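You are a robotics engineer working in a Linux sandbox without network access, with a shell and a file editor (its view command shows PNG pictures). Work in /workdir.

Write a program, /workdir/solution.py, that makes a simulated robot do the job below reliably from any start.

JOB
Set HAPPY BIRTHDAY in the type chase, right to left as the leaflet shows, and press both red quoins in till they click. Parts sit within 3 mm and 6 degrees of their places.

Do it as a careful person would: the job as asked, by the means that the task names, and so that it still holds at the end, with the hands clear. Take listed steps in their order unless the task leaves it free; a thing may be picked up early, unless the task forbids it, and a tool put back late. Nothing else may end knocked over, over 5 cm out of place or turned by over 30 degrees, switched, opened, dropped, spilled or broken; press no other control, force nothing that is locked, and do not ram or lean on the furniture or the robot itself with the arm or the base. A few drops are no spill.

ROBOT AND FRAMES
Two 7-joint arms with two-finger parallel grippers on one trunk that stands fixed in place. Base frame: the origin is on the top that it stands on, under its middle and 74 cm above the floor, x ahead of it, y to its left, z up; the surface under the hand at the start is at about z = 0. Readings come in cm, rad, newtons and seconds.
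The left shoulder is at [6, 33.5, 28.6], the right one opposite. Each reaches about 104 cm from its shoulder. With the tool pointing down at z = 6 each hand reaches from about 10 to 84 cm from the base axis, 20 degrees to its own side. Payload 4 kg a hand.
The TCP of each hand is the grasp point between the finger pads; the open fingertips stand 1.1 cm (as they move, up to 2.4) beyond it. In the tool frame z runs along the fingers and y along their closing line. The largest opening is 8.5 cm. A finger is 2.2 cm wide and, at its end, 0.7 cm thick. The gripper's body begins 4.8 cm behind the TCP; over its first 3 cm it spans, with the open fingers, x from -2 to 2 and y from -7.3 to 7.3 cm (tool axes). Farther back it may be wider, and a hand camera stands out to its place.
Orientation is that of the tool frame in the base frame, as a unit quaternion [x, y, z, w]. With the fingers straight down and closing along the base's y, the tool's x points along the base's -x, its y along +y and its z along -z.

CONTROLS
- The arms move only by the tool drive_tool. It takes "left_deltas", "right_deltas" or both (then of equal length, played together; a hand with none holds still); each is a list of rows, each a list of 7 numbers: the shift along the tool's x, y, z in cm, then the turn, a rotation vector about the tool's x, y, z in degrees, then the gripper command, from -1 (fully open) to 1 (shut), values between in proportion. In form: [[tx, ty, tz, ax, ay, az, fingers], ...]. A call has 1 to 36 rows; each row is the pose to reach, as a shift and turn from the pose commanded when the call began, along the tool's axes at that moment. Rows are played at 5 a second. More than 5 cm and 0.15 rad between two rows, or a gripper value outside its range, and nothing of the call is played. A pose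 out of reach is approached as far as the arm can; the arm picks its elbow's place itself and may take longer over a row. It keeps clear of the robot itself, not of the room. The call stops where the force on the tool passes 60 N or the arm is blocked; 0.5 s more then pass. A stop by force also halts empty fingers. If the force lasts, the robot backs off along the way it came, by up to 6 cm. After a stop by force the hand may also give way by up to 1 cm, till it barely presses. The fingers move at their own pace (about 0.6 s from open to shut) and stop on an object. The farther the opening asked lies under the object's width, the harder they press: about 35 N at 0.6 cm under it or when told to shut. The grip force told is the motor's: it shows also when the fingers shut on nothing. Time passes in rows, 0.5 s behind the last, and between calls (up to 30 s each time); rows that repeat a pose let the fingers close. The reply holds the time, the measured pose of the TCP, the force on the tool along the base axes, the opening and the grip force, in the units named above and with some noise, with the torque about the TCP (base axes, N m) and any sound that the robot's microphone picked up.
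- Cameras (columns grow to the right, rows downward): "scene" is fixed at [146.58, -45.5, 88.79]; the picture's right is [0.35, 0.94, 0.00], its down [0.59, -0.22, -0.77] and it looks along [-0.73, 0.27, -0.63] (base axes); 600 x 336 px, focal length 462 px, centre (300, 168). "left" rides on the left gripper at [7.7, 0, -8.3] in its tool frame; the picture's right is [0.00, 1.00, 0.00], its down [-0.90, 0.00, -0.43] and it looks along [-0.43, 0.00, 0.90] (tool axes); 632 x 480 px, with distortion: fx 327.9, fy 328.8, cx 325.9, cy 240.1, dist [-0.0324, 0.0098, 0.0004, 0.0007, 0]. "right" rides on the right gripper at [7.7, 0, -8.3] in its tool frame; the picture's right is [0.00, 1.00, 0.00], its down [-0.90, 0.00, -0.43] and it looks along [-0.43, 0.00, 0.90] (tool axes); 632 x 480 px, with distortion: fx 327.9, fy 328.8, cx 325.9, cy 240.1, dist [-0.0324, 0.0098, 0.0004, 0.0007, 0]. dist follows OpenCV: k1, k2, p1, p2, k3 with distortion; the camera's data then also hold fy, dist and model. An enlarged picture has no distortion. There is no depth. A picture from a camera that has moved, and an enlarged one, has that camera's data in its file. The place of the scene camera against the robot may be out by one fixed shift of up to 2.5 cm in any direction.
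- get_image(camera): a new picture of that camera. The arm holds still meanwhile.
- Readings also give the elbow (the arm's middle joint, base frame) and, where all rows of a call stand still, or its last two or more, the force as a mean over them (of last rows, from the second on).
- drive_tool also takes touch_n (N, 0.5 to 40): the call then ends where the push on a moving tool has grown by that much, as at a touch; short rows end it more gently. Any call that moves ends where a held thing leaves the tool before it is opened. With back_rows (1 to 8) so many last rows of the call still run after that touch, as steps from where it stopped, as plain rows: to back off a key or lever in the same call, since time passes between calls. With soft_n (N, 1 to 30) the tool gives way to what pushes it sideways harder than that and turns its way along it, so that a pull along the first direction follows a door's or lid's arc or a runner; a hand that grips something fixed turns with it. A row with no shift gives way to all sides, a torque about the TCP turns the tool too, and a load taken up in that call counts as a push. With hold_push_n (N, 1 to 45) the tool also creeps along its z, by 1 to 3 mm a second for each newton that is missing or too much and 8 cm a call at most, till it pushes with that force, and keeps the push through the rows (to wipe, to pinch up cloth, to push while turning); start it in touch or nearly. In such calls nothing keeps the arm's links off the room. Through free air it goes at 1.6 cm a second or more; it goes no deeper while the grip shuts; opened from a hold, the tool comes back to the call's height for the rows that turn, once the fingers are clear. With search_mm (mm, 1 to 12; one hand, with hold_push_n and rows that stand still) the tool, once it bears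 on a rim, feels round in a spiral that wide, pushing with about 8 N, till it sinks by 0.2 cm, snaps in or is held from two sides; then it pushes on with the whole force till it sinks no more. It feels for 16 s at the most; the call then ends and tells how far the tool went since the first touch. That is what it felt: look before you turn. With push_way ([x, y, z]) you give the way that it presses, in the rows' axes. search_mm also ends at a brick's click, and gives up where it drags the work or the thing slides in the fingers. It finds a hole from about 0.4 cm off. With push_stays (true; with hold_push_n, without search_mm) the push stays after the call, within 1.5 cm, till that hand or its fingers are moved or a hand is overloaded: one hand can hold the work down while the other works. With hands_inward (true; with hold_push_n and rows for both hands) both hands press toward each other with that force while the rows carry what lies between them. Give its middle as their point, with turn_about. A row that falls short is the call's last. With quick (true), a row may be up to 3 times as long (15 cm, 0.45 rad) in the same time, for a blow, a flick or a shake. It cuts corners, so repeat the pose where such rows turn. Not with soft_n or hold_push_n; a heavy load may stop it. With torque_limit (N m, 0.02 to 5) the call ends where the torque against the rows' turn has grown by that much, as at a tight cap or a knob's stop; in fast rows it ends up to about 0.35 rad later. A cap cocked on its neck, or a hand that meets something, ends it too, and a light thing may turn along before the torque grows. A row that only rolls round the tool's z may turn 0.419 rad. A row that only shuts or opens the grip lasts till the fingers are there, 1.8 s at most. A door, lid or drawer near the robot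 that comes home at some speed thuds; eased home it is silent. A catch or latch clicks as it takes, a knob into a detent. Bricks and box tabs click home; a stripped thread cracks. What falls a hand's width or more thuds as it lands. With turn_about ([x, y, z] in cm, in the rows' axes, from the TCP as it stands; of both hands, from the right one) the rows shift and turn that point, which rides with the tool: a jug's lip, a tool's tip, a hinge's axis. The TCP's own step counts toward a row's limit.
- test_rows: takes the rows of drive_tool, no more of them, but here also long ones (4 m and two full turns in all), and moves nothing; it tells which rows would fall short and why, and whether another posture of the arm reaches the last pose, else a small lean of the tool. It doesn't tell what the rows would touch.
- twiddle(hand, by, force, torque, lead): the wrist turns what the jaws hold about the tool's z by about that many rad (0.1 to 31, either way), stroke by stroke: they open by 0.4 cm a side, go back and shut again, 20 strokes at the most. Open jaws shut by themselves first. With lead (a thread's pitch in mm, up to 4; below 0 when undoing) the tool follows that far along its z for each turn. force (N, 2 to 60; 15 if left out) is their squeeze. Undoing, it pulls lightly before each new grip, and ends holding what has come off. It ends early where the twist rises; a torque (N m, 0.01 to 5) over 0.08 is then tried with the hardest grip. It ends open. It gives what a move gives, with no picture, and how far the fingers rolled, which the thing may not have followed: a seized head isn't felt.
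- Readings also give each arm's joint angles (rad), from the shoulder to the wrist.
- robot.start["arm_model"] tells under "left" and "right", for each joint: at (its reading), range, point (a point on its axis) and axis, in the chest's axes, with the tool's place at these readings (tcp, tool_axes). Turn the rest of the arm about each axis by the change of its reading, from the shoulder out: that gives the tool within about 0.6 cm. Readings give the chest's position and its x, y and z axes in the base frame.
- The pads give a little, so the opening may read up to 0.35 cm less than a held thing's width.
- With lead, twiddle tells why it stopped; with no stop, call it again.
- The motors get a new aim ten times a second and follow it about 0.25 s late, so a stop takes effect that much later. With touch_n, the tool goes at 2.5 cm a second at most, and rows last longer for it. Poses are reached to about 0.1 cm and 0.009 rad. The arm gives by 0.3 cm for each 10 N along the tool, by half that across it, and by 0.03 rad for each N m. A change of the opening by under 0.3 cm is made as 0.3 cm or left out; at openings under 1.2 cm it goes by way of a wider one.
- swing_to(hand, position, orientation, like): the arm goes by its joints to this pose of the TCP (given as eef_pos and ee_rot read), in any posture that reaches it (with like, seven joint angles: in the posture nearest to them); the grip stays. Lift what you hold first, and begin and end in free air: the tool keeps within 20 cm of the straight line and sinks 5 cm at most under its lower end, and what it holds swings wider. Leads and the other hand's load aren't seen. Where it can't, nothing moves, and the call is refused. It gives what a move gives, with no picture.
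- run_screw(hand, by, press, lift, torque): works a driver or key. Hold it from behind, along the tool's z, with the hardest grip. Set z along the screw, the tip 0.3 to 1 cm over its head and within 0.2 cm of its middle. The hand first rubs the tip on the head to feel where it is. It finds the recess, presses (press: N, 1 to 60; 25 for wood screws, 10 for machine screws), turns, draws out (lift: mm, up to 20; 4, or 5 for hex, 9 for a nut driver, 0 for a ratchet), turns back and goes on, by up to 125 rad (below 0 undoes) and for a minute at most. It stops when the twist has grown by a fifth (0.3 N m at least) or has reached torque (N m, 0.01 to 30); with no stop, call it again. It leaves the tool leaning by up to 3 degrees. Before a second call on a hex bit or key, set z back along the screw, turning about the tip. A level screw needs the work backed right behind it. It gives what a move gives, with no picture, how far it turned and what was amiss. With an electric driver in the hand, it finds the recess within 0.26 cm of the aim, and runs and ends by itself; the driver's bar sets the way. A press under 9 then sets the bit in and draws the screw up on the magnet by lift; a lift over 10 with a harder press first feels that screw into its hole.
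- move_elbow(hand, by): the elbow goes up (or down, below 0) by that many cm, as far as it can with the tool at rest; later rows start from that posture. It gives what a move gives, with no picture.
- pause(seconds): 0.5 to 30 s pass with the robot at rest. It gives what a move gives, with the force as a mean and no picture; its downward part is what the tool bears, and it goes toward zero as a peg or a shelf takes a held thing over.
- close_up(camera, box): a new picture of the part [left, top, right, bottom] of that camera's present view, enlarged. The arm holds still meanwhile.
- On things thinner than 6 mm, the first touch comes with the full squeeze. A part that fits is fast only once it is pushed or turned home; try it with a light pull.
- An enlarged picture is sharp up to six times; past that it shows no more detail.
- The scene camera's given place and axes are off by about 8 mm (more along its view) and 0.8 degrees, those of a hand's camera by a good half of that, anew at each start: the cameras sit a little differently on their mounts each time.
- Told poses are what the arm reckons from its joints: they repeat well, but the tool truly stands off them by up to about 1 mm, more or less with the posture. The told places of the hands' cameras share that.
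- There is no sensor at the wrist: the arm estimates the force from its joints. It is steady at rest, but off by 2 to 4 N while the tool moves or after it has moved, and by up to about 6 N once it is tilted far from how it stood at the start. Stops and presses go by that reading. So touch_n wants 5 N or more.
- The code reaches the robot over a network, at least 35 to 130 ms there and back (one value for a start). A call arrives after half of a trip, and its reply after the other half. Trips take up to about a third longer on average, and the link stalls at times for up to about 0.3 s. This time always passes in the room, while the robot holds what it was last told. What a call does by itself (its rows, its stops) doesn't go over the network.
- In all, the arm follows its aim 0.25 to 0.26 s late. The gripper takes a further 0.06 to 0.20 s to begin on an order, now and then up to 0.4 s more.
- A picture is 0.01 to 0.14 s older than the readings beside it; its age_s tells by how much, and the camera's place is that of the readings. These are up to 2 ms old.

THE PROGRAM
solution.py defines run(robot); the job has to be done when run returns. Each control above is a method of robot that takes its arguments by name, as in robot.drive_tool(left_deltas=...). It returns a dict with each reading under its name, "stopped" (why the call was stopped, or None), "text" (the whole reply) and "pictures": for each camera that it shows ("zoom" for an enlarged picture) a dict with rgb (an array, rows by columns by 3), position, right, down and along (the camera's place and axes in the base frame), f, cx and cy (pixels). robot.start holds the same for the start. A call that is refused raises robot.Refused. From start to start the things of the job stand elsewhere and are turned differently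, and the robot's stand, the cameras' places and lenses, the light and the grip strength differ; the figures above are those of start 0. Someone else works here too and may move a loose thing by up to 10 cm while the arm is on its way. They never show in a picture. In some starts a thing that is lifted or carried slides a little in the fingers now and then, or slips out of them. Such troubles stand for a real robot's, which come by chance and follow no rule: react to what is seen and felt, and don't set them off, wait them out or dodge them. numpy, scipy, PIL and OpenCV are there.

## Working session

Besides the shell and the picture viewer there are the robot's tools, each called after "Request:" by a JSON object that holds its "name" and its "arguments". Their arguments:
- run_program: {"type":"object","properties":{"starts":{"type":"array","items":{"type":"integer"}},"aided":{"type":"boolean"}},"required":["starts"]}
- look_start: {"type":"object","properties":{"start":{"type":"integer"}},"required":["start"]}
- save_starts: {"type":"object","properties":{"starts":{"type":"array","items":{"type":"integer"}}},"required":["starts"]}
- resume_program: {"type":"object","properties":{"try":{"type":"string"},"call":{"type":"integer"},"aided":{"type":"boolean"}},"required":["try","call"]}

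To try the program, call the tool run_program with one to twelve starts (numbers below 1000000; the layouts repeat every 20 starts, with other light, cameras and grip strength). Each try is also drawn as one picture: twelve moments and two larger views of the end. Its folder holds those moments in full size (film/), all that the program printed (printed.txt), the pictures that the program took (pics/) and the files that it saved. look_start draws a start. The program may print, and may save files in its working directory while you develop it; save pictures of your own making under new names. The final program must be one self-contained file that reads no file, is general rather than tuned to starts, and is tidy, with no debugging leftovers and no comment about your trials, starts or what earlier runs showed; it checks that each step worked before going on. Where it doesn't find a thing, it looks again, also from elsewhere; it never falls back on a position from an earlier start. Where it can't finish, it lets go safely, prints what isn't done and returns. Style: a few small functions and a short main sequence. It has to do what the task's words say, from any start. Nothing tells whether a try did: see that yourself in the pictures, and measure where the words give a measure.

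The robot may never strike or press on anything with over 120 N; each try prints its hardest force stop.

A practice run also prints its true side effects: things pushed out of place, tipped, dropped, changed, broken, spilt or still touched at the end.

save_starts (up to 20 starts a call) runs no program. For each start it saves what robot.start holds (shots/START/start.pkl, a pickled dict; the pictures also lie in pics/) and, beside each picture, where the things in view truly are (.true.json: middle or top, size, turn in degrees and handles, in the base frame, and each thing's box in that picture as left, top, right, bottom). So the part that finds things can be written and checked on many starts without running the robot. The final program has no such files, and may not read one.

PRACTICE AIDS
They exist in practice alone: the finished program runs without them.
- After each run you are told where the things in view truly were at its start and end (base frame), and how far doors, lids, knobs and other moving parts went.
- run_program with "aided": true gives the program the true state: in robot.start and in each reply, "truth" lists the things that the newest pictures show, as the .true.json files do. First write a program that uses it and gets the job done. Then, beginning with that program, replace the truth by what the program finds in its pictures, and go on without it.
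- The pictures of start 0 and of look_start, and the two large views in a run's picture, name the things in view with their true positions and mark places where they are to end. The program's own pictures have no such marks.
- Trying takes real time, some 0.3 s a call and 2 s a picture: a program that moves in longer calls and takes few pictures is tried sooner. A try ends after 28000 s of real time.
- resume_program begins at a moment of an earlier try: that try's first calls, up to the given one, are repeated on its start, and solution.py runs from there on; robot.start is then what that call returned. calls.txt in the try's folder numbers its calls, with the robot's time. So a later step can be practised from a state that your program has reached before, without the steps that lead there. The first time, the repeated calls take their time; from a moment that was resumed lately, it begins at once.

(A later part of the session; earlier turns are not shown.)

```bash
cd /workdir && cat src/a_head.py src/b_view.py src/c_find.py
```

```text
"""Set HAPPY BIRTHDAY in the type chase and lock both lines with their quoins.

Lengths are in cm and angles in rad. A pose on the table is (x, y, yaw) in the base frame.
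The chase's own x points to its red arrows and its y to the short slot; a block stands
right when its yaw is that of the chase.
"""
import itertools
from collections import namedtuple
from contextlib import suppress
from dataclasses import dataclass, replace

import cv2
import numpy as np
from scipy import ndimage
from scipy.optimize import least_squares
from scipy.spatial.transform import Rotation as Rot

# ---------------------------------------------------------------- the things of the job

Line = namedtuple("Line", "names y length")
QUOIN = "quoin"
LINES = (Line((*"HAPPY", QUOIN), 2.8, 11.25), Line((*"BIRTHDAY", QUOIN), -2.8, 16.16))
CHASE_HALF, CHASE_TOP, SLOT_WIDTH, SLOT_FLOOR = np.array([11.0, 6.25]), 1.8, 2.45, 0.8
LEAFLET_HALF, LEAFLET_TOP, LEAFLET_LEAN = np.array([21.0, 9.65]), 26.5, 0.47
DEPTH, HEIGHT, RELIEF, CHAMFER = 2.4, 2.1, 0.22, 0.25
WIDTHS = {"H": 1.84, "A": 2.04, "P": 1.64, "Y": 1.95, "B": 1.76, "I": 1.0, "R": 1.78, "T": 1.69,
          "D": 1.9, "E": 1.5, "N": 1.97, QUOIN: 2.0}
SIZES = {name: np.array([width, DEPTH, HEIGHT]) for name, width in WIDTHS.items()}
SIZES[QUOIN] -= [0.06, 0.06, 0.1]
SYMMETRIC = ("I", QUOIN)
# Middle lines of each letter's strokes as it prints, as x, y, x, y, ... in mm.
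STROKES = {
    "H": ([-5.85, -11, -5.85, 11], [5.85, -11, 5.85, 11], [-5.85, .3, 5.85, .3]),
    "A": ([-7.3, -11, 0, 10.5, 7.3, -11], [-4.5, -3.1, 4.5, -3.1]),
    "P": ([-4.85, -11, -4.85, 11], [-4.85, 7.8, 1.2, 7.8, 3.8, 6.6, 4.8, 3.5, 3.8, .3, 1.2, -1, -4.85, -1]),
    "Y": ([-7.1, 11, 0, -.5, 7.1, 11], [0, -.5, 0, -11]),
    "B": ([-5.4, -11, -5.4, 11], [-5.4, 7.9, 1.5, 7.9, 3.9, 6.8, 4.5, 4.5, 3.6, 1.8, 1, .4, -5.4, .4],
          [1, .4, 4.2, -.8, 5.4, -3.7, 4.5, -6.6, 1.8, -7.9, -5.4, -7.9]),
    "I": ([0, -11, 0, 11],),
    "R": ([-5.7, -11, -5.7, 11], [1, -.6, 6.4, -11],
          [-5.7, 7.9, 1.3, 7.9, 4, 6.7, 4.9, 3.7, 3.8, .7, 1.2, -.6, -5.7, -.6]),
    "T": ([-6, 7.85, 6, 7.85], [0, 7.85, 0, -11]),
    "D": ([-6, -11, -6, 11], [-6, 7.85, 0, 7.85, 4.2, 5.8, 6, 0, 4.2, -5.8, 0, -7.85, -6, -7.85]),
    "E": ([-4.4, -11, -4.4, 11], [-4.4, 7.85, 4.8, 7.85], [-4.4, .3, 4.4, .3], [-4.4, -7.85, 4.8, -7.85]),
    "N": ([-6.6, -11, -6.6, 11], [6.6, -11, 6.6, 11], [-6, 9.5, 6, -9.5]),
}


@dataclass(eq=False)
class Part:
    """A block or quoin as last seen; name is None for a thing that couldn't be read."""
    name: str
    pose: np.ndarray
    base: float = 0.0
    misfit: float = 1.0
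    half: np.ndarray = None

    def __post_init__(self):
        if self.half is None:
            self.half = SIZES[self.name][:2] / 2 if self.name else np.array([1.4, 1.4])


class Trouble(Exception):
    """A step didn't work out."""


# ---------------------------------------------------------------- plane geometry

QUARTER = np.pi / 2


def spin(yaw):
    return np.array([[np.cos(yaw), -np.sin(yaw)], [np.sin(yaw), np.cos(yaw)]])


def to_world(pose, xy):
    return xy @ spin(pose[2]).T + pose[:2]


def to_local(pose, xy):
    return (xy - pose[:2]) @ spin(pose[2])


def at_height(xy, z):
    return np.concatenate([xy, np.full(np.shape(xy)[:-1], z)[..., None]], -1)


def wrap(angle):
    return (angle + np.pi) % (2 * np.pi) - np.pi


def apart(a, b):
    return np.linalg.norm(np.asarray(a)[..., :2] - np.asarray(b)[..., :2], axis=-1)


def grid(middle, half, step):
    """Points of a square, indexed by x and then y."""
    ticks = np.arange(-half, half + step / 2, step)
    return np.stack(np.meshgrid(ticks, ticks, indexing="ij"), -1) + middle[:2]


def outside(local, half):
    """How far points lie outside a centred rectangle; negative within."""
    return np.maximum(np.abs(local[..., 0]) - half[0], np.abs(local[..., 1]) - half[1])


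# ---------------------------------------------------------------- pictures

def table_colour(rgb):
    pixels = cv2.resize(rgb, None, fx=0.125, fy=0.125, interpolation=cv2.INTER_AREA).reshape(-1, 3).astype(float)
    green = (pixels[:, 1] - np.maximum(pixels[:, 0], pixels[:, 2])) / (pixels.sum(1) + 150)
    return np.median(pixels[green >= np.percentile(green, 90) - 0.008], 0)


class View:
    """A picture in shares of the table's colour. mount corrects the camera's told place and axes."""

    def __init__(self, picture, mount, white=None):
        self.picture = picture
        self.white = table_colour(picture["rgb"]) if white is None else white
        self.colours = (picture["rgb"] / self.white).astype(np.float32)
        self.remount(mount)

    def remount(self, mount):
        told = Rot.from_matrix(np.column_stack([self.picture[key] for key in ("right", "down", "along")]))
        self.eye = self.picture["position"] + told.apply(mount[:3])
        self.axes = (told * Rot.from_rotvec(mount[3:])).as_matrix()

    def pixels(self, xy, z):
        camera = self.picture
        ray = (at_height(xy, z) - self.eye) @ self.axes
        x, y = np.moveaxis(ray[..., :2] / np.maximum(ray[..., 2:], 1e-3), -1, 0).clip(-2, 2)
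        k1, k2, p1, p2, k3 = camera.get("dist", np.zeros(5))
        r2 = x * x + y * y
        swell = 1 + r2 * (k1 + r2 * (k2 + r2 * k3))
        u = x * swell + 2 * p1 * x * y + p2 * (r2 + 2 * x * x)
        v = y * swell + 2 * p2 * x * y + p1 * (r2 + 2 * y * y)
        return np.stack([camera["cx"] + camera["f"] * u, camera["cy"] + camera.get("fy", camera["f"]) * v], -1)

    def shows(self, xy, z, margin=0.0):
        at, border = self.pixels(xy, z), margin * self.scale(xy)[..., None]
        return ((at > border) & (at < self.colours.shape[1::-1] - border)).all(-1)

    def scale(self, xy):
        """Pixels per cm at points of the table."""
        return self.picture["f"] / np.linalg.norm(at_height(xy, HEIGHT) - self.eye, axis=-1)

    def sample(self, xy, z):
        """Red, green and blue at a sheet of points; black outside the picture."""
        at = (self.pixels(xy, z) - 0.5).astype(np.float32)
        return np.moveaxis(cv2.remap(self.colours, at, None, cv2.INTER_LINEAR), -1, 0)

    def along_rays(self, xy, z, new_z):
        return self.eye[:2] + (xy - self.eye[:2]) * (self.eye[2] - new_z) / (self.eye[2] - z)


def is_table(colours):
    red, green, blue = ndimage.gaussian_filter(colours, (0, 1, 1))
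    return (np.abs(red - blue) < 0.12 * green) & (red + blue < 2.11 * green) & (green > 0.33)


def warmth(colours):
    """High on wood and on red; near zero on the table, the chase, ink and the fingers."""
    return colours[0] - colours[2]


# ---------------------------------------------------------------- reading blocks

def letter_distances(name):
    """Distance from the mirrored letter's outline on a 0.2 mm grid, negative on the ink."""
    ink = np.zeros((201, 201), np.uint8)
    for stroke in STROKES[name]:
        points = np.reshape(stroke, (-1, 2))[:, ::-1] * [5, -5] + 100
        cv2.polylines(ink, [np.int32(points * 16)], False, 1, 16, shift=4)
    ink[:, :53] = ink[:, 148:] = 0
    return 0.02 * (ndimage.distance_transform_edt(1 - ink) - ndimage.distance_transform_edt(ink))


LETTERS = {name: letter_distances(name) for name in STROKES}


def box_outline(top, foot, half):
    """How far rays pass from a box, given where they cross the planes of its top and foot."""
    middle, run = (top + foot) / 2, (top - foot) / 2
    (x, y), (dx, dy) = np.moveaxis(middle, -1, 0), np.moveaxis(run, -1, 0)
    across = (np.abs(x * dy - y * dx) - half[0] * np.abs(dy) - half[1] * np.abs(dx)) / (np.hypot(dx, dy) + 1e-6)
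    return np.maximum(outside(np.abs(middle) - np.abs(run), half), across)


def draw_block(view, xy, name, pose, base, blur):
    """The shares that top, two sides, the sides' shading and the letter take of points in the plane of the top."""
    def cover(distance):
        return 0.5 - 0.5 * np.tanh(distance / blur)

    half, height = SIZES[name][:2] / 2, SIZES[name][2]
    top, above = (to_local(pose, view.along_rays(xy, base + HEIGHT, base + height + up)) for up in (0, 1))
    rise = above - top
    face = cover(outside(top, half))
    sides = cover(box_outline(top, top - (height - CHAMFER) * rise, half)) - face
    past = (np.abs(top) - half) * np.abs(rise[..., ::-1])
    flank = cover((past[..., 1] - past[..., 0]) / (np.linalg.norm(rise, axis=-1) + 1e-6))
    shading = ((np.abs(top) - half) / (height * np.abs(rise) + 1e-6)).max(-1).clip(0, 1)
    ink = np.zeros_like(face)
    if name in LETTERS:
        cells = [np.moveaxis(top + up * rise, -1, 0) * 50 + 100 for up in (0, RELIEF / 2, RELIEF)]
        ink = cover(np.min([ndimage.map_coordinates(LETTERS[name], at, order=1, cval=2) for at in cells], 0))
    return np.stack([face * (1 - ink), sides * flank, sides * (1 - flank), sides * shading, ink], -1)


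def patch(view, middle, z, step):
    """Points of a square round a block, and the picture's warmth there."""
    xy = grid(middle, 3.2, 0.04)
    every = round(step / 0.04)
    seen = ndimage.uniform_filter(warmth(view.sample(xy, z)), every | 1)
    return xy[::every, ::every], seen[::every, ::every]


def guess_blocks(view, spot, base, names):
    """The likeliest names and poses for the thing at a spot."""
    xy, seen = patch(view, view.along_rays(spot, base + HEIGHT / 2, base + HEIGHT), base + HEIGHT, 0.16)
    guesses = []
    for name, yaw in itertools.product(names, np.radians(range(0, 360, 15))):
        drawn = draw_block(view, xy[4:-4, 4:-4], name, np.r_[spot, yaw], base, 0.16) @ [1, 0.8, 0.8, -0.2, 0.15]
        scores = cv2.matchTemplate(seen, drawn.astype(np.float32), cv2.TM_CCOEFF_NORMED)
        cell = np.unravel_index(scores.argmax(), scores.shape)
        guesses.append((scores.max(), name, np.r_[spot + (np.array(cell) - 4) * 0.16, yaw]))
    chosen = []
    for _, name, pose in sorted(guesses, key=lambda guess: -guess[0]):
        if len(chosen) < 5 and not any(name == n and abs(wrap(pose[2] - p[2])) < 0.6 for n, p in chosen):
            chosen.append((name, pose))
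    return chosen


def fit_block(view, name, pose, base, top_only=False):
    """Shift and turn a block's drawing until it matches the picture; misfit is the share left unexplained."""
    xy, seen = patch(view, view.along_rays(pose[:2], base + HEIGHT / 2, base + HEIGHT), base + HEIGHT, 0.08)
    top = to_local(pose, xy)
    foot = top if top_only else to_local(pose, view.along_rays(xy, base + HEIGHT, base))
    half = SIZES[name][:2] / 2
    near = outside(top, half) < 0 if top_only else box_outline(top, foot, half) < 0.6
    xy, seen, blur = xy[near], seen[near], np.hypot(0.06, 1.1 / view.scale(pose[:2]))

    def paint(pose):
        shares = np.column_stack([draw_block(view, xy, name, pose, base, blur), np.ones(len(xy))])
        colours = np.linalg.lstsq(shares, seen, rcond=1e-3)[0]
        return shares @ colours - seen, colours[:-1] + colours[-1]

    fit = least_squares(lambda pose: paint(pose)[0], pose, max_nfev=12, xtol=1e-4)
    face, *_, ink = paint(fit.x)[1]
    misfit = 2 * fit.cost / (len(seen) * seen.var() + 1e-9)
    return Part(name, fit.x, base, misfit if name == QUOIN or ink < face / 2 else 1.0)


def is_red(view, spot, z):
    red, green, _ = view.sample(grid(spot, 0.5, 0.1), z).mean((1, 2))
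    return red > 1.9 * green


def read_block(view, spot, base=0.0):
    names = [QUOIN] if is_red(view, spot, base + HEIGHT / 2) else LETTERS
    fits = [fit_block(view, name, pose, base) for name, pose in guess_blocks(view, spot, base, names)]
    return min(fits, key=lambda part: part.misfit)


def warm_spots(view):
    """Middles of block-sized things of wood or red that have table round them."""
    step = 0.25
    xy = grid(view.eye, min(75, 2.5 * view.eye[2]), step)
    colours = view.sample(xy, HEIGHT / 2)
    warm = (ndimage.gaussian_filter(warmth(colours), 0.6) > 0.14).astype(np.uint8)
    warm = cv2.morphologyEx(warm, cv2.MORPH_CLOSE, np.ones((4, 4), np.uint8))
    mass = ndimage.gaussian_filter(warm.astype(float), 0.8 / step)
    ring = np.abs(apart(grid(np.zeros(2), 4, step), [0, 0]) - 3.3) < 0.4
    bare = cv2.filter2D(is_table(colours).astype(np.float32), -1, ring / ring.sum())
    peaks = (mass == ndimage.maximum_filter(mass, 11)) & (mass > 0.25) & (bare > 0.35)
    return [spot for spot in xy[peaks] if view.shows(spot, HEIGHT / 2, margin=2.0)]


def shows_bare_table(view, part):
    return is_table(view.sample(grid(part.pose, 0.4, 0.2), part.base + HEIGHT / 2)).all()


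def hides(view, xy, z, part):
    """Which points of the plane at height z a part covers in the view."""
    top, foot = (to_local(part.pose, view.along_rays(xy, z, part.base + up)) for up in (HEIGHT + RELIEF, 0))
    return box_outline(top, foot, part.half) < 0.15


def footprint(view, chase, outline):
    """The thing whose outline is seen at the height of the chase's top. One that has sunk into a slot spans it."""
    centre, sides, angle = cv2.minAreaRect(np.float32(outline))
    local = to_local(chase, np.array(centre))
    base = CHASE_TOP * (outside(local, CHASE_HALF) < 0)
    if slot_distance(local) < 0:
        middle = to_world(chase, np.array([local[0], np.sign(local[1]) * LINES[0].y]))
        return Part(None, np.r_[middle, chase[2]], base, half=np.array([np.ptp(to_local(chase, outline)[:, 0]) / 2, 1.8]))
    middle = view.along_rays(np.array(centre), CHASE_TOP, base + HEIGHT / 2)
    return Part(None, np.r_[middle, np.radians(angle)], base, half=np.array(sides) / 2)


def unknown_things(view, chase, middle, known):
    """The block-sized things of wood or red near a place, leaving out the known parts."""
    xy = grid(middle, 14, 0.08)
    colours = ndimage.gaussian_filter(view.sample(xy, CHASE_TOP), (0, 1, 1))
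    in_slot = slot_distance(to_local(chase, xy)) < 0.2
    mask = (warmth(colours) > 0.3) | (warmth(colours) > 0.16) & (~in_slot | (colours[0] > 0.85))
    for part in known:
        mask &= ~hides(view, xy, CHASE_TOP, part)
    for operation in (cv2.MORPH_CLOSE, cv2.MORPH_OPEN):
        mask = cv2.morphologyEx(np.uint8(mask), operation, cv2.getStructuringElement(cv2.MORPH_ELLIPSE, (9, 9)))
    contours = cv2.findContours(mask, cv2.RETR_EXTERNAL, cv2.CHAIN_APPROX_NONE)[0]
    outlines = [xy[contour[:, 0, 1], contour[:, 0, 0]] for contour in contours]
    things = [footprint(view, chase, outline) for outline in outlines if cv2.contourArea(np.float32(outline)) > 1.2]
    return [thing for thing in things if thing.half.max() < 3.5]


def darkest_on_side(view, part, twist):
    """How bright the darkest tenth of one side of a lying block is."""
    out, wide = np.roll(part.half, round(twist / QUARTER))
    across, z = np.meshgrid(np.linspace(-0.6, 0.6, 25) * wide, np.linspace(0.4, 1.4, 21))
    xy = to_world(part.pose + [0, 0, twist], np.stack([np.full_like(across, out - 0.1), across], -1))
    return np.percentile(ndimage.gaussian_filter(view.sample(xy, z)[0], 1), 10)


# ---------------------------------------------------------------- finding the chase and the leaflet

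MAP_STEP = 0.5
MAP = grid(np.array([50.0, 0.0]), 68, MAP_STEP)


def map_layers(views, z):
    """Where any of the views shows table, and where wood, in the plane at height z."""
    samples = [view.sample(MAP, z) for view in views]
    return np.float32([np.any([is_table(colours) for colours in samples], 0),
                       np.any([warmth(colours) > 0.12 for colours in samples], 0)])


def best_place(layers, stencil, size, yaws):
    """The score and the pose at which a stencil of weights agrees best with the map's layers."""
    found = []
    for yaw in yaws:
        weights = stencil(grid(np.zeros(2), size, MAP_STEP) @ spin(yaw))
        scores = sum(cv2.filter2D(layer, -1, np.float32(weight), borderType=cv2.BORDER_CONSTANT)
                     for layer, weight in zip(layers, weights))
        found.append((scores.max(), np.r_[MAP.reshape(-1, 2)[scores.argmax()], yaw]))
    return max(found, key=lambda place: place[0])


def share(mask):
    return mask / mask.sum()


def slot_distance(local):
    return np.min([outside(local - [0, line.y], (line.length / 2, SLOT_WIDTH / 2)) for line in LINES], 0)


def find_chase(views):
    def stencil(local):
        rim, slots = outside(local, CHASE_HALF), slot_distance(local) < 0
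        return share((rim > 0) & (rim < 2)) - share(rim < 0), share(slots) - share((rim < 0) & ~slots)

    score, pose = best_place(map_layers(views, CHASE_TOP), stencil, 16, np.radians(range(0, 360, 4)))
    return pose if score > 1.0 else None


def find_leaflet(table, chase):
    """The pose of the leaflet's foot, with its y pointing away from the chase."""
    def stencil(local):
        rim = outside(local, LEAFLET_HALF)
        front = local[..., 1] < -LEAFLET_HALF[1]
        beside = (local[..., 1] < 0) & ~front
        edge = (rim > 0) & (rim < 3)
        return [share(edge & front) + 0.7 * share(edge & beside) - 2 * share(rim < 0) - share((rim < 0) & (rim > -2))]

    return best_place([table], stencil, 28, chase[2] + np.radians(range(-60, 61, 2)))[1]


def chase_edges(ends):
    """Points on the edges of the plate and of its slots' empty parts, with normals that point off the plate."""
    points, normals = [], []
    frames = [(0.0, CHASE_HALF, 1, np.inf)]
    frames += [(line.y, np.array([line.length, SLOT_WIDTH]) / 2, -1, end) for line, end in zip(LINES, ends)]
    for (y, half, facing, end), axis, side in itertools.product(frames, (0, 1), (-1, 1)):
        across, along = np.eye(2)[axis], np.eye(2)[1 - axis]
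        for step in np.arange(0.5 - half[1 - axis], half[1 - axis] - 0.45, 0.25):
            point = side * half * across + step * along + [0, y]
            if end > half[0] - 0.5 or point[0] < end - 1.5:
                points.append(point)
                normals.append(facing * side * across)
    return np.array(points), np.array(normals)


def trace_edges(view, pose, points, normals, reach):
    """The edge points that the view shows, their normals, and the camera's rays to where each is seen."""
    ticks = np.arange(-reach - 0.2, reach + 0.2, 0.02)
    xy = to_world(pose, points[:, None] + ticks[:, None] * normals[:, None])
    _, green, blue = view.sample(xy, CHASE_TOP)
    grey = blue - green
    drop = -ndimage.gaussian_filter1d(grey, 3 + 4 * reach, axis=1, order=1)
    rows, at = np.arange(len(points)), drop[:, 10:-10].argmax(1) + 10
    before, after = (ndimage.uniform_filter1d(grey, 7, axis=1)[rows, at + shift] for shift in (-7, 7))
    good = (before > 0.07) & (before - after > 0.06) & view.shows(xy[:, [0, -1]], CHASE_TOP).all(1)
    rays = (at_height(xy[rows, at], CHASE_TOP) - view.eye) @ view.axes
    return points[good], normals[good], rays[good]


def edge_errors(view, pose, points, normals, rays):
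    rays = rays @ view.axes.T
    seen = view.eye[:2] + rays[:, :2] * (CHASE_TOP - view.eye[2]) / rays[:, 2:]
    return ((to_local(pose, seen) - points) * normals).sum(1)


def fit_chase(views, pose, ends, mount=None):
    """Fit the chase's pose to its edges and, if one is given, the camera's mount too. None if they don't match."""
    edges = chase_edges(ends)
    prior = np.r_[[1e-3] * 3, [0.1] * 3, [8.0] * 3]
    values = np.r_[pose, [] if mount is None else mount]

    def errors(values, traces):
        if mount is not None:
            for view in views:
                view.remount(values[3:])
        misses = [edge_errors(view, values[:3], *trace) for view, trace in zip(views, traces)]
        return np.concatenate(misses + [(values - np.r_[pose, np.zeros(6)][:len(values)]) * prior[:len(values)] / 10])

    for reach in (0.6, 0.25, 0.15) if mount is None else (1.3, 0.6, 0.25, 0.15):
        traces = [trace_edges(view, values[:3], *edges, reach) for view in views]
        values = least_squares(errors, values, args=(traces,), loss="cauchy", f_scale=reach / 5, x_scale="jac").x
    matched = np.abs(errors(values, traces)[:-len(values)]) < 0.06
    normals = np.concatenate([trace[1] for trace in traces])[matched]
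    at_ends, at_sides = np.abs(normals).sum(0) / len(views)
    if at_ends < 6:
        values[:2] = to_world(pose, to_local(pose, values[:2]) * [0, 1])
    return values if at_sides > 50 else None
```

```bash
cd /workdir && cat src/d_arm.py src/e_move.py
```

```text
# ---------------------------------------------------------------- the arms

WIDE_OPEN, EMPTY_GAP, FINGERTIP, LINK_BALLS = 8.52, 0.6, 2.4, 10
CAMERA_AT, CAMERA_AIM = np.array([7.7, 0, -8.3]), np.array([-0.26, 0, 0.966])
HALF_TURN = Rot.from_rotvec([0, 0, np.pi])
UP = np.array([0, 0, 1.0])


def tool_turn(yaw, lean=0.0):
    """Fingers down and the camera looking along yaw; lean tips the fingers toward the camera's side."""
    return Rot.from_euler("ZY", [yaw, np.pi + lean])


def yaw_of(turn):
    x, y, _ = turn.apply([0, 1, 0])
    return np.arctan2(-x, y)


class Arm:
    """One arm with its readings, the pose last commanded, and its camera."""

    def __init__(self, robot, side):
        self.robot, self.side = robot, side
        model = robot.start["arm_model"][side]
        points, axes = np.array([*model["point"], model["tcp"]]), np.array(model["axis"])
        links = np.diff(points[1::2], axis=0)
        self.lengths = np.linalg.norm(links, axis=1)
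        self.shoulder = robot.start["chest position"] + np.r_[points[0, :2], points[1, 2]]
        self.signs = np.ones(7)
        self.signs[::2] = np.sign([axes[0, 2], *(axes[2::2] * links).sum(1)])
        self.limits = np.array(model["range"]) + [0.1, -0.1]
        self.limits[3, 0] = 0.35
        self.mount, self.sideways, self.parked = np.zeros(6), 0.0, False
        self.opening, self.load, self.clicked = WIDE_OPEN, None, False
        self.note(robot.start)
        self.aim, self.turn = self.position, self.measured_turn

    def note(self, reply):
        self.position, self.force, self.joints, self.gap = (
            np.array(reply[f"{self.side}_{key}"]) for key in ("eef_pos", "contact_force", "joint angles", "finger_gap"))
        self.measured_turn = Rot.from_quat(reply[f"{self.side}_ee_rot"])
        sounds = [line for line in reply["text"].splitlines() if "heard" in line]
        self.clicked |= any("snap" in line or "click" in line for line in sounds)

    def check(self, stopped, expected=False):
        if self.load and (self.gap < EMPTY_GAP or "left the tool" in (stopped or "")):
            self.load = None
            raise Trouble("the part slipped out of the fingers")
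        if stopped and not expected:
            raise Trouble(f"the {self.side} arm was stopped: {stopped}")

    def rows(self, position, turn, step):
        shift, twist = self.turn.inv().apply(position - self.aim), (self.turn.inv() * turn).as_rotvec()
        count = int(np.clip(max(np.linalg.norm(shift) / step, np.linalg.norm(twist) / 0.1) + 1, 1, 36))
        last, fingers = np.r_[shift, np.degrees(twist)], 1 - 2 * self.opening / WIDE_OPEN
        return {f"{self.side}_deltas": [[*(last * (row + 1) / count).tolist(), fingers] for row in range(count)]}

    def drive(self, position, turn=None, step=2.0, touch=None):
        """Go in a straight line; true if a touch of that many newtons ended it."""
        turn = self.turn if turn is None else turn
        reply = self.robot.drive_tool(**self.rows(position, turn, step), **({"touch_n": touch} if touch else {}))
        self.note(reply)
        way = position - self.aim
        done = np.clip((self.position - self.aim) @ way / (way @ way + 1e-9), 0, 1) if reply["stopped"] else 1
        self.aim, self.turn = self.aim + done * way, turn
        self.check(reply["stopped"], expected=bool(touch))
        return bool(reply["stopped"])

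    def can_drive(self, position, turn):
        return "fall short" not in self.robot.test_rows(**self.rows(position, turn, 2.0))["text"]

    def open_to(self, opening):
        self.load = None
        if abs(opening - self.opening) > 0.05:
            self.opening = float(opening)
            self.drive(self.aim)

    def swing(self, joints):
        """Go by the joints to a posture; false if the robot refuses."""
        points, turns = self.skeleton(joints)
        try:
            reply = self.robot.swing_to(hand=self.side, position=points[-1, 0].tolist(),
                                        orientation=turns[0].as_quat().tolist(), like=joints.tolist())
        except self.robot.Refused:
            return False
        self.note(reply)
        self.parked = False
        self.aim, self.turn = (self.position, self.measured_turn) if reply["stopped"] else (points[-1, 0], turns[0])
        self.check(reply["stopped"])
        return True

    def look(self):
        return View(self.robot.get_image(camera=self.side)["pictures"][self.side], self.mount)

    def close_up(self, view, spot):
        size = np.array(view.colours.shape[1::-1])
        half = size / 2 * max(view.scale(spot) / 30, 1 / 6)
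        middle = np.clip(view.pixels(spot, HEIGHT / 2), half, size - half)
        reply = self.robot.close_up(camera=self.side, box=np.r_[middle - half, middle + half].clip(0).tolist())
        return View(reply["pictures"]["zoom"], self.mount, view.white)

    def skeleton(self, joints):
        """Shoulder, elbow, wrist and TCP, and the tool's turn, for one or more postures."""
        angles = np.atleast_2d(joints) * self.signs
        upper = Rot.from_euler("ZY", angles[:, :2])
        fore = upper * Rot.from_euler("ZY", angles[:, 2:4])
        hand = fore * Rot.from_euler("ZYZ", angles[:, 4:])
        links = [link.apply(UP * length) for link, length in zip((upper, fore, hand), self.lengths)]
        return self.shoulder + np.cumsum([0 * links[0], *links], 0), hand * HALF_TURN

    def posture(self, position, turn):
        """The joint angles that reach a pose with the elbow upright, clear of any wall beside it; or None."""
        upper, fore, hand = self.lengths
        x, y, z = position - turn.apply(UP * hand) - self.shoulder
        bend = np.arccos(np.clip((x * x + y * y + z * z - upper ** 2 - fore ** 2) / (2 * upper * fore), -1, 1))
        heading = np.arctan2(y, x)
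        pitch = np.arctan2(np.hypot(x, y), z) - np.arctan2(fore * np.sin(bend), upper + fore * np.cos(bend))
        wrist = (Rot.from_euler("ZY", [heading, pitch + bend]).inv() * turn * HALF_TURN).as_euler("ZYZ")
        if abs(wrist[0]) > np.pi / 2:
            wrist = wrist * [1, -1, 1] + [np.pi, 0, np.pi]
        joints = wrap(np.r_[heading, pitch, 0, bend, wrist] * self.signs)
        fits = (joints > self.limits[:, 0]).all() and (joints < self.limits[:, 1]).all()
        return joints if fits and abs(heading) < 1.75 else None

    def balls(self, joints, opening, loaded=False):
        """Centres and radii of balls that fill the hand and the arm in one or more postures."""
        finger = itertools.product(np.linspace(-0.8, 0.8, 5), (-1, 1), (2.0, 1.5, 1.0, 0.4, -0.3, -1.0))
        hand = [(x, side * (opening / 2 + 0.35), z, 0.38) for x, side, z in finger]
        hand += [(0, side * (opening / 2 + y), z, 1.6) for side in (-1, 1) for y, z in ((0.9, -2.8), (1.9, -5.5))]
        hand += [(8, y, -9.3, 2.2) for y in (-3.2, 0, 3.2)] + [(0, 0, z, 4.8) for z in range(-10, -31, -5)]
        hand = np.array(hand + [(0, 0, 2.1, 1.5)] * loaded)
        points, turns = self.skeleton(joints)
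        centres = points[-1][:, None] + hand[:, :3] @ turns.as_matrix().transpose(0, 2, 1)
        links = [a + (b - a) * part for a, b in zip(points, points[1:3]) for part in np.linspace(0.2, 1, LINK_BALLS // 2)]
        return np.concatenate([centres, np.stack(links, 1)], 1), np.r_[hand[:, 3], [5.5] * LINK_BALLS]


# ---------------------------------------------------------------- what is known of the table

def box(pose, z, half, tilt=0.0):
    return np.r_[pose[:2], z], Rot.from_euler("ZX", [pose[2], tilt]).as_matrix(), np.array(half)


def box_distance(points, centre, axes, half):
    past = np.abs((points - centre) @ axes) - half
    return np.linalg.norm(past.clip(0), axis=-1) + past.max(-1).clip(None, 0)


class Scene:
    """The arms, the things on the table and how far the job has got."""

    def __init__(self, robot):
        self.arms = [Arm(robot, "right"), Arm(robot, "left")]
        self.chase = self.leaflet = self.table = None
        self.parts, self.tried, self.visited = [], [], []
        self.lines = [[] for _ in LINES]

    def in_line(self, index, x, dy=0.0):
        return np.r_[to_world(self.chase, np.array([x, LINES[index].y + dy])), self.chase[2]]

    def set_parts(self):
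        return [Part(name, self.in_line(index, x), SLOT_FLOOR)
                for index, line in enumerate(LINES) for name, x in zip(line.names, self.lines[index])]

    def ends(self):
        """How far along the chase the free part of each slot reaches."""
        return [xs[-1] - WIDTHS[line.names[len(xs) - 1]] / 2 if xs else line.length / 2
                for line, xs in zip(LINES, self.lines)]

    def next_part(self):
        """The line that is being set, the name of its next part, and where along the chase that is to stand."""
        index = next(index for index, line in enumerate(LINES) if len(self.lines[index]) < len(line.names))
        name = LINES[index].names[len(self.lines[index])]
        return index, name, self.ends()[index] - WIDTHS[name] / 2

    def visits(self, spot):
        return sum(apart(spot, earlier) < 2.5 for earlier in self.visited)

    def at(self, spot):
        """The known parts that may be the thing seen at a spot."""
        return [part for part in self.parts if apart(part.pose, spot) < (1.8 if part.name else 3.0)]

    def inside(self, points):
        """How far points lie within the table's edges."""
        seen = MAP[self.table]
        low, high = np.minimum(seen.min(0), [-8, -41]), np.maximum(seen.max(0), [70, 41])
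        return np.minimum(points[..., :2] - low, high - points[..., :2]).min(-1)

    def room(self, centres, radii):
        """How far balls keep from the leaflet and from the table's edges, where walls may stand."""
        if self.leaflet is None:
            return (centres[..., 2] - radii)[:, :-LINK_BALLS].min() - LEAFLET_TOP
        run = LEAFLET_TOP * np.tan(LEAFLET_LEAN)
        middle = to_world(self.leaflet, np.array([0, run / 2 - LEAFLET_HALF[1] + 1]))
        board = box(np.r_[middle, self.leaflet[2]], LEAFLET_TOP / 2 - 0.5,
                    (LEAFLET_HALF[0] + 1.5, 2.0, np.hypot(run, LEAFLET_TOP) / 2), -LEAFLET_LEAN)
        return (np.minimum(self.inside(centres), box_distance(centres, *board)) - radii).min()

    def clearance(self, centres, radii, but=None):
        """How far balls keep from the table's top, the chase and the parts, leaving out one part."""
        boxes = [box(self.chase, 0, (*CHASE_HALF, CHASE_TOP))]
        boxes += [box(part.pose, part.base, (*part.half, HEIGHT + RELIEF)) for part in self.parts + self.set_parts()
                  if part is not but and apart(part.pose, centres[0, 0]) < 25]
        return (np.min([box_distance(centres, *thing) for thing in boxes] + [centres[..., 2]], 0) - radii).min()



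# ---------------------------------------------------------------- getting about

def raised(joints, by, aside=0.0):
    """The posture with the shoulder pitched back and turned aside."""
    return joints + [aside, -by, 0, 0, 0, by if abs(joints[4]) < 0.3 and joints[5] + by < 1.95 else 0, 0]


def way_is_free(scene, arm, postures):
    path = np.concatenate([np.linspace(a, b, 16) for a, b in zip(postures, postures[1:])])
    centres, radii = arm.balls(path, arm.gap, bool(arm.load))
    lowest = (centres[..., 2] - radii).min(1)
    room = min(0.5, scene.room(centres[:1], radii) - 0.1, scene.room(centres[-1:], radii) - 0.1)
    return lowest.min() > min(3.7, lowest[0] - 0.1, lowest[-1] - 0.1) and scene.room(centres, radii) > room


def swing_round(scene, arm, goal):
    """Swing to a posture by the lowest way that is free; false if there is none."""
    start = arm.joints
    ways = [[]] + [[raised((start + goal) / 2, by, aside)] for by in (0.04, 0.1, 0.2) for aside in (0, -0.25, 0.25)]
    ways += [[raised(start, by), raised(goal, by)] for by in (0.12, 0.3, 0.55)]
    for way in ways:
        if way_is_free(scene, arm, [start, *way, goal]):
            return all(arm.swing(joints) for joints in [*way, goal])
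    return False


def park(scene, arm):
    side = np.sign(arm.shoulder[1])
    aside = arm.posture(np.array([38, 28 * side, 44]), tool_turn(0.4 * side))
    if not arm.parked and not swing_round(scene, arm, aside):
        raise Trouble(f"the {arm.side} arm found no way out of the work")
    arm.parked = True


def travel(scene, arm, goal):
    """Make this the working arm and swing it to a posture; false if there is no way."""
    for other in scene.arms:
        if other is not arm:
            park(scene, other)
    scene.arm = arm
    return swing_round(scene, arm, goal)


def effort(scene, arm, joints, spot):
    """What it costs to bring an arm to a posture at a spot."""
    across = max(0, -spot[1] * np.sign(arm.shoulder[1]) - 15)
    return np.abs(joints - arm.joints).max() / 3 + (arm is not scene.arm) + apart(spot, arm.shoulder) / 40 + across / 8


def aim_camera(scene, spot, distance, arms=None, yaws=np.radians(range(0, 360, 30)), leans=(0.26, 0, 0.6, -0.3, 0.9)):
    """Bring a hand's camera to look at a spot of the table, the first leans preferred; false if none gets there."""
    choices = []
    for arm, yaw, (rank, lean) in itertools.product(arms or scene.arms, yaws, enumerate(leans)):
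        turn = tool_turn(yaw, lean)
        joints = arm.posture(at_height(spot[:2], 1.0) - turn.apply(CAMERA_AT + distance * CAMERA_AIM), turn)
        if joints is not None:
            balls = arm.balls(joints, WIDE_OPEN)
            if min(scene.clearance(*balls), scene.room(*balls)) > 2:
                choices.append((effort(scene, arm, joints, spot) + rank * 0.6, arm, joints))
    choices.sort(key=lambda choice: choice[0])
    if not any(travel(scene, arm, joints) for _, arm, joints in choices[:20]):
        return False
    scene.arm.open_to(WIDE_OPEN)
    return True


# ---------------------------------------------------------------- looking

FAIR_READING, SURE_READING = 0.2, 0.1


def survey(scene):
    """Find the chase, the table and the leaflet with both hands, from above anything that may stand there."""
    views = []
    for arm in scene.arms:
        views.append(View(arm.robot.start["pictures"][arm.side], arm.mount))
        arm.drive(np.r_[arm.aim[:2], max(arm.aim[2], LEAFLET_TOP + 7)])
    for count, (x, y, lean) in enumerate(((33, 20, 0.5), (55, 20, 0.0), (46, 14, 0.25), (46, 28, 0.25))):
        for arm in scene.arms:
            side = np.sign(arm.shoulder[1])
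            joints = arm.posture(np.array([x, y * side, LEAFLET_TOP + 7]), tool_turn(0.1 * side, lean))
            if joints is not None and swing_round(scene, arm, joints):
                views.append(arm.look())
        scene.chase = find_chase(views) if count else None
        if scene.chase is not None:
            table = map_layers(views, 0.0)[0]
            pieces, _ = ndimage.label(ndimage.binary_opening(table, iterations=2))
            scene.table = pieces == np.bincount(pieces[pieces > 0]).argmax()
            scene.leaflet = find_leaflet(table, scene.chase)
            for view in views:
                scene.parts += [Part(None, np.r_[spot, 0]) for spot in loose_spots(scene, view) if not scene.at(spot)]
            return
    raise Trouble("the chase wasn't found")


def calibrate(scene, arm):
    """Find how the camera sits on its mount, from views of the chase from either end."""
    views = []
    for distance in (18, 22):
        for way, ahead in itertools.product(scene.chase[2] + np.array([0, np.pi]), (-5, 4)):
            spot = to_world(np.r_[scene.chase[:2], way], np.array([ahead, 0]))
            if aim_camera(scene, spot, distance, [arm], way + np.array([0, -0.3, 0.3]), (0, 0.3)):
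                views.append(arm.look())
        values = fit_chase(views, scene.chase, scene.ends(), arm.mount) if len(views) > 2 else None
        if values is not None:
            scene.chase, arm.mount = values[:3], values[3:]
            return
    raise Trouble("the chase's edges weren't seen")


def measure_chase(scene, view):
    """Correct the chase's pose by a view of it; false if its edges don't show."""
    pose = fit_chase([view], scene.chase, scene.ends())
    if pose is not None:
        scene.chase = pose
    return pose is not None


def seen_in_slot(view, part):
    """The pose in which the view shows a part that should stand in a slot; None if it isn't there."""
    if part.name == QUOIN:
        return part.pose if is_red(view, part.pose, SLOT_FLOOR + HEIGHT) else None
    seen = fit_block(view, part.name, part.pose, SLOT_FLOOR, top_only=True)
    return seen.pose if seen.misfit < 0.4 and apart(seen.pose, part.pose) < 0.4 else None


def on_table(scene, spot):
    return scene.inside(spot) > 2.5 and outside(to_local(scene.leaflet, spot[:2]), LEAFLET_HALF) > -1


def loose_spots(scene, view):
    return [spot for spot in warm_spots(view)
            if on_table(scene, spot) and outside(to_local(scene.chase, spot), CHASE_HALF) > -0.5]


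def read_spot(arm, view, spot, close_ups):
    """Read the thing at a spot from an enlarged picture, taking one if none shows it yet."""
    close_up = next((picture for picture in close_ups if picture.shows(spot, HEIGHT / 2, margin=3.5)), None)
    if close_up is None:
        close_up = arm.close_up(view, spot)
        close_ups.append(close_up)
    part = read_block(close_up, spot)
    return part if part.misfit < FAIR_READING else Part(None, np.r_[spot, 0])


def is_sure(part):
    return part.name is not None and part.misfit < SURE_READING


def observe(scene, view, focus, far=False):
    """Update the list of loose parts, reading those near the focus and, with far, all that aren't read for sure."""
    close_ups, fresh = [], []
    scene.parts = [part for part in scene.parts if not shows_bare_table(view, part)]
    for spot in sorted(loose_spots(scene, view), key=lambda spot: apart(spot, focus)):
        if any(apart(spot, part.pose) < 1.5 for part in fresh):
            continue
        known = scene.at(spot)
        named = next((part for part in known if part.name), None)
        wanted = apart(spot, focus) < 6 or far and not any(map(is_sure, known))
        seen = read_spot(scene.arm, view, spot, close_ups) if wanted else Part(None, np.r_[spot, 0])
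        if named and named.name == seen.name in SYMMETRIC:
            seen.pose[2] += np.pi * (abs(wrap(seen.pose[2] - named.pose[2])) > QUARTER)
        if seen.name or not named:
            scene.parts = [part for part in scene.parts if part not in known]
            fresh.append(seen)
    scene.parts += fresh
    return fresh


def look_down(scene, spot):
    """Look down on a spot and read what stands about it; a thing that lies there and can't be read, or None."""
    scene.visited.append(spot)
    if not aim_camera(scene, spot, 26):
        return None
    view = scene.arm.look()
    scene.parts = [part for part in scene.parts if is_sure(part) or apart(part.pose, spot) > 3]
    observe(scene, view, spot, far=True)
    known = scene.set_parts()
    if outside(to_local(scene.chase, spot[:2]), CHASE_HALF) < 0 and measure_chase(scene, view):
        known = [part for part in scene.set_parts() if apart(part.pose, spot) > 9 or seen_in_slot(view, part) is not None]
    known += [part for part in scene.parts if part.name]
    strays = [stray for stray in unknown_things(view, scene.chase, spot, known) if on_table(scene, stray.pose)]
    for stray in strays:
        scene.parts = [part for part in scene.parts if part.name or apart(part.pose, stray.pose) > 2.5]
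    scene.parts += strays
    return next((stray for stray in strays if apart(stray.pose, spot) < 3), None)
```

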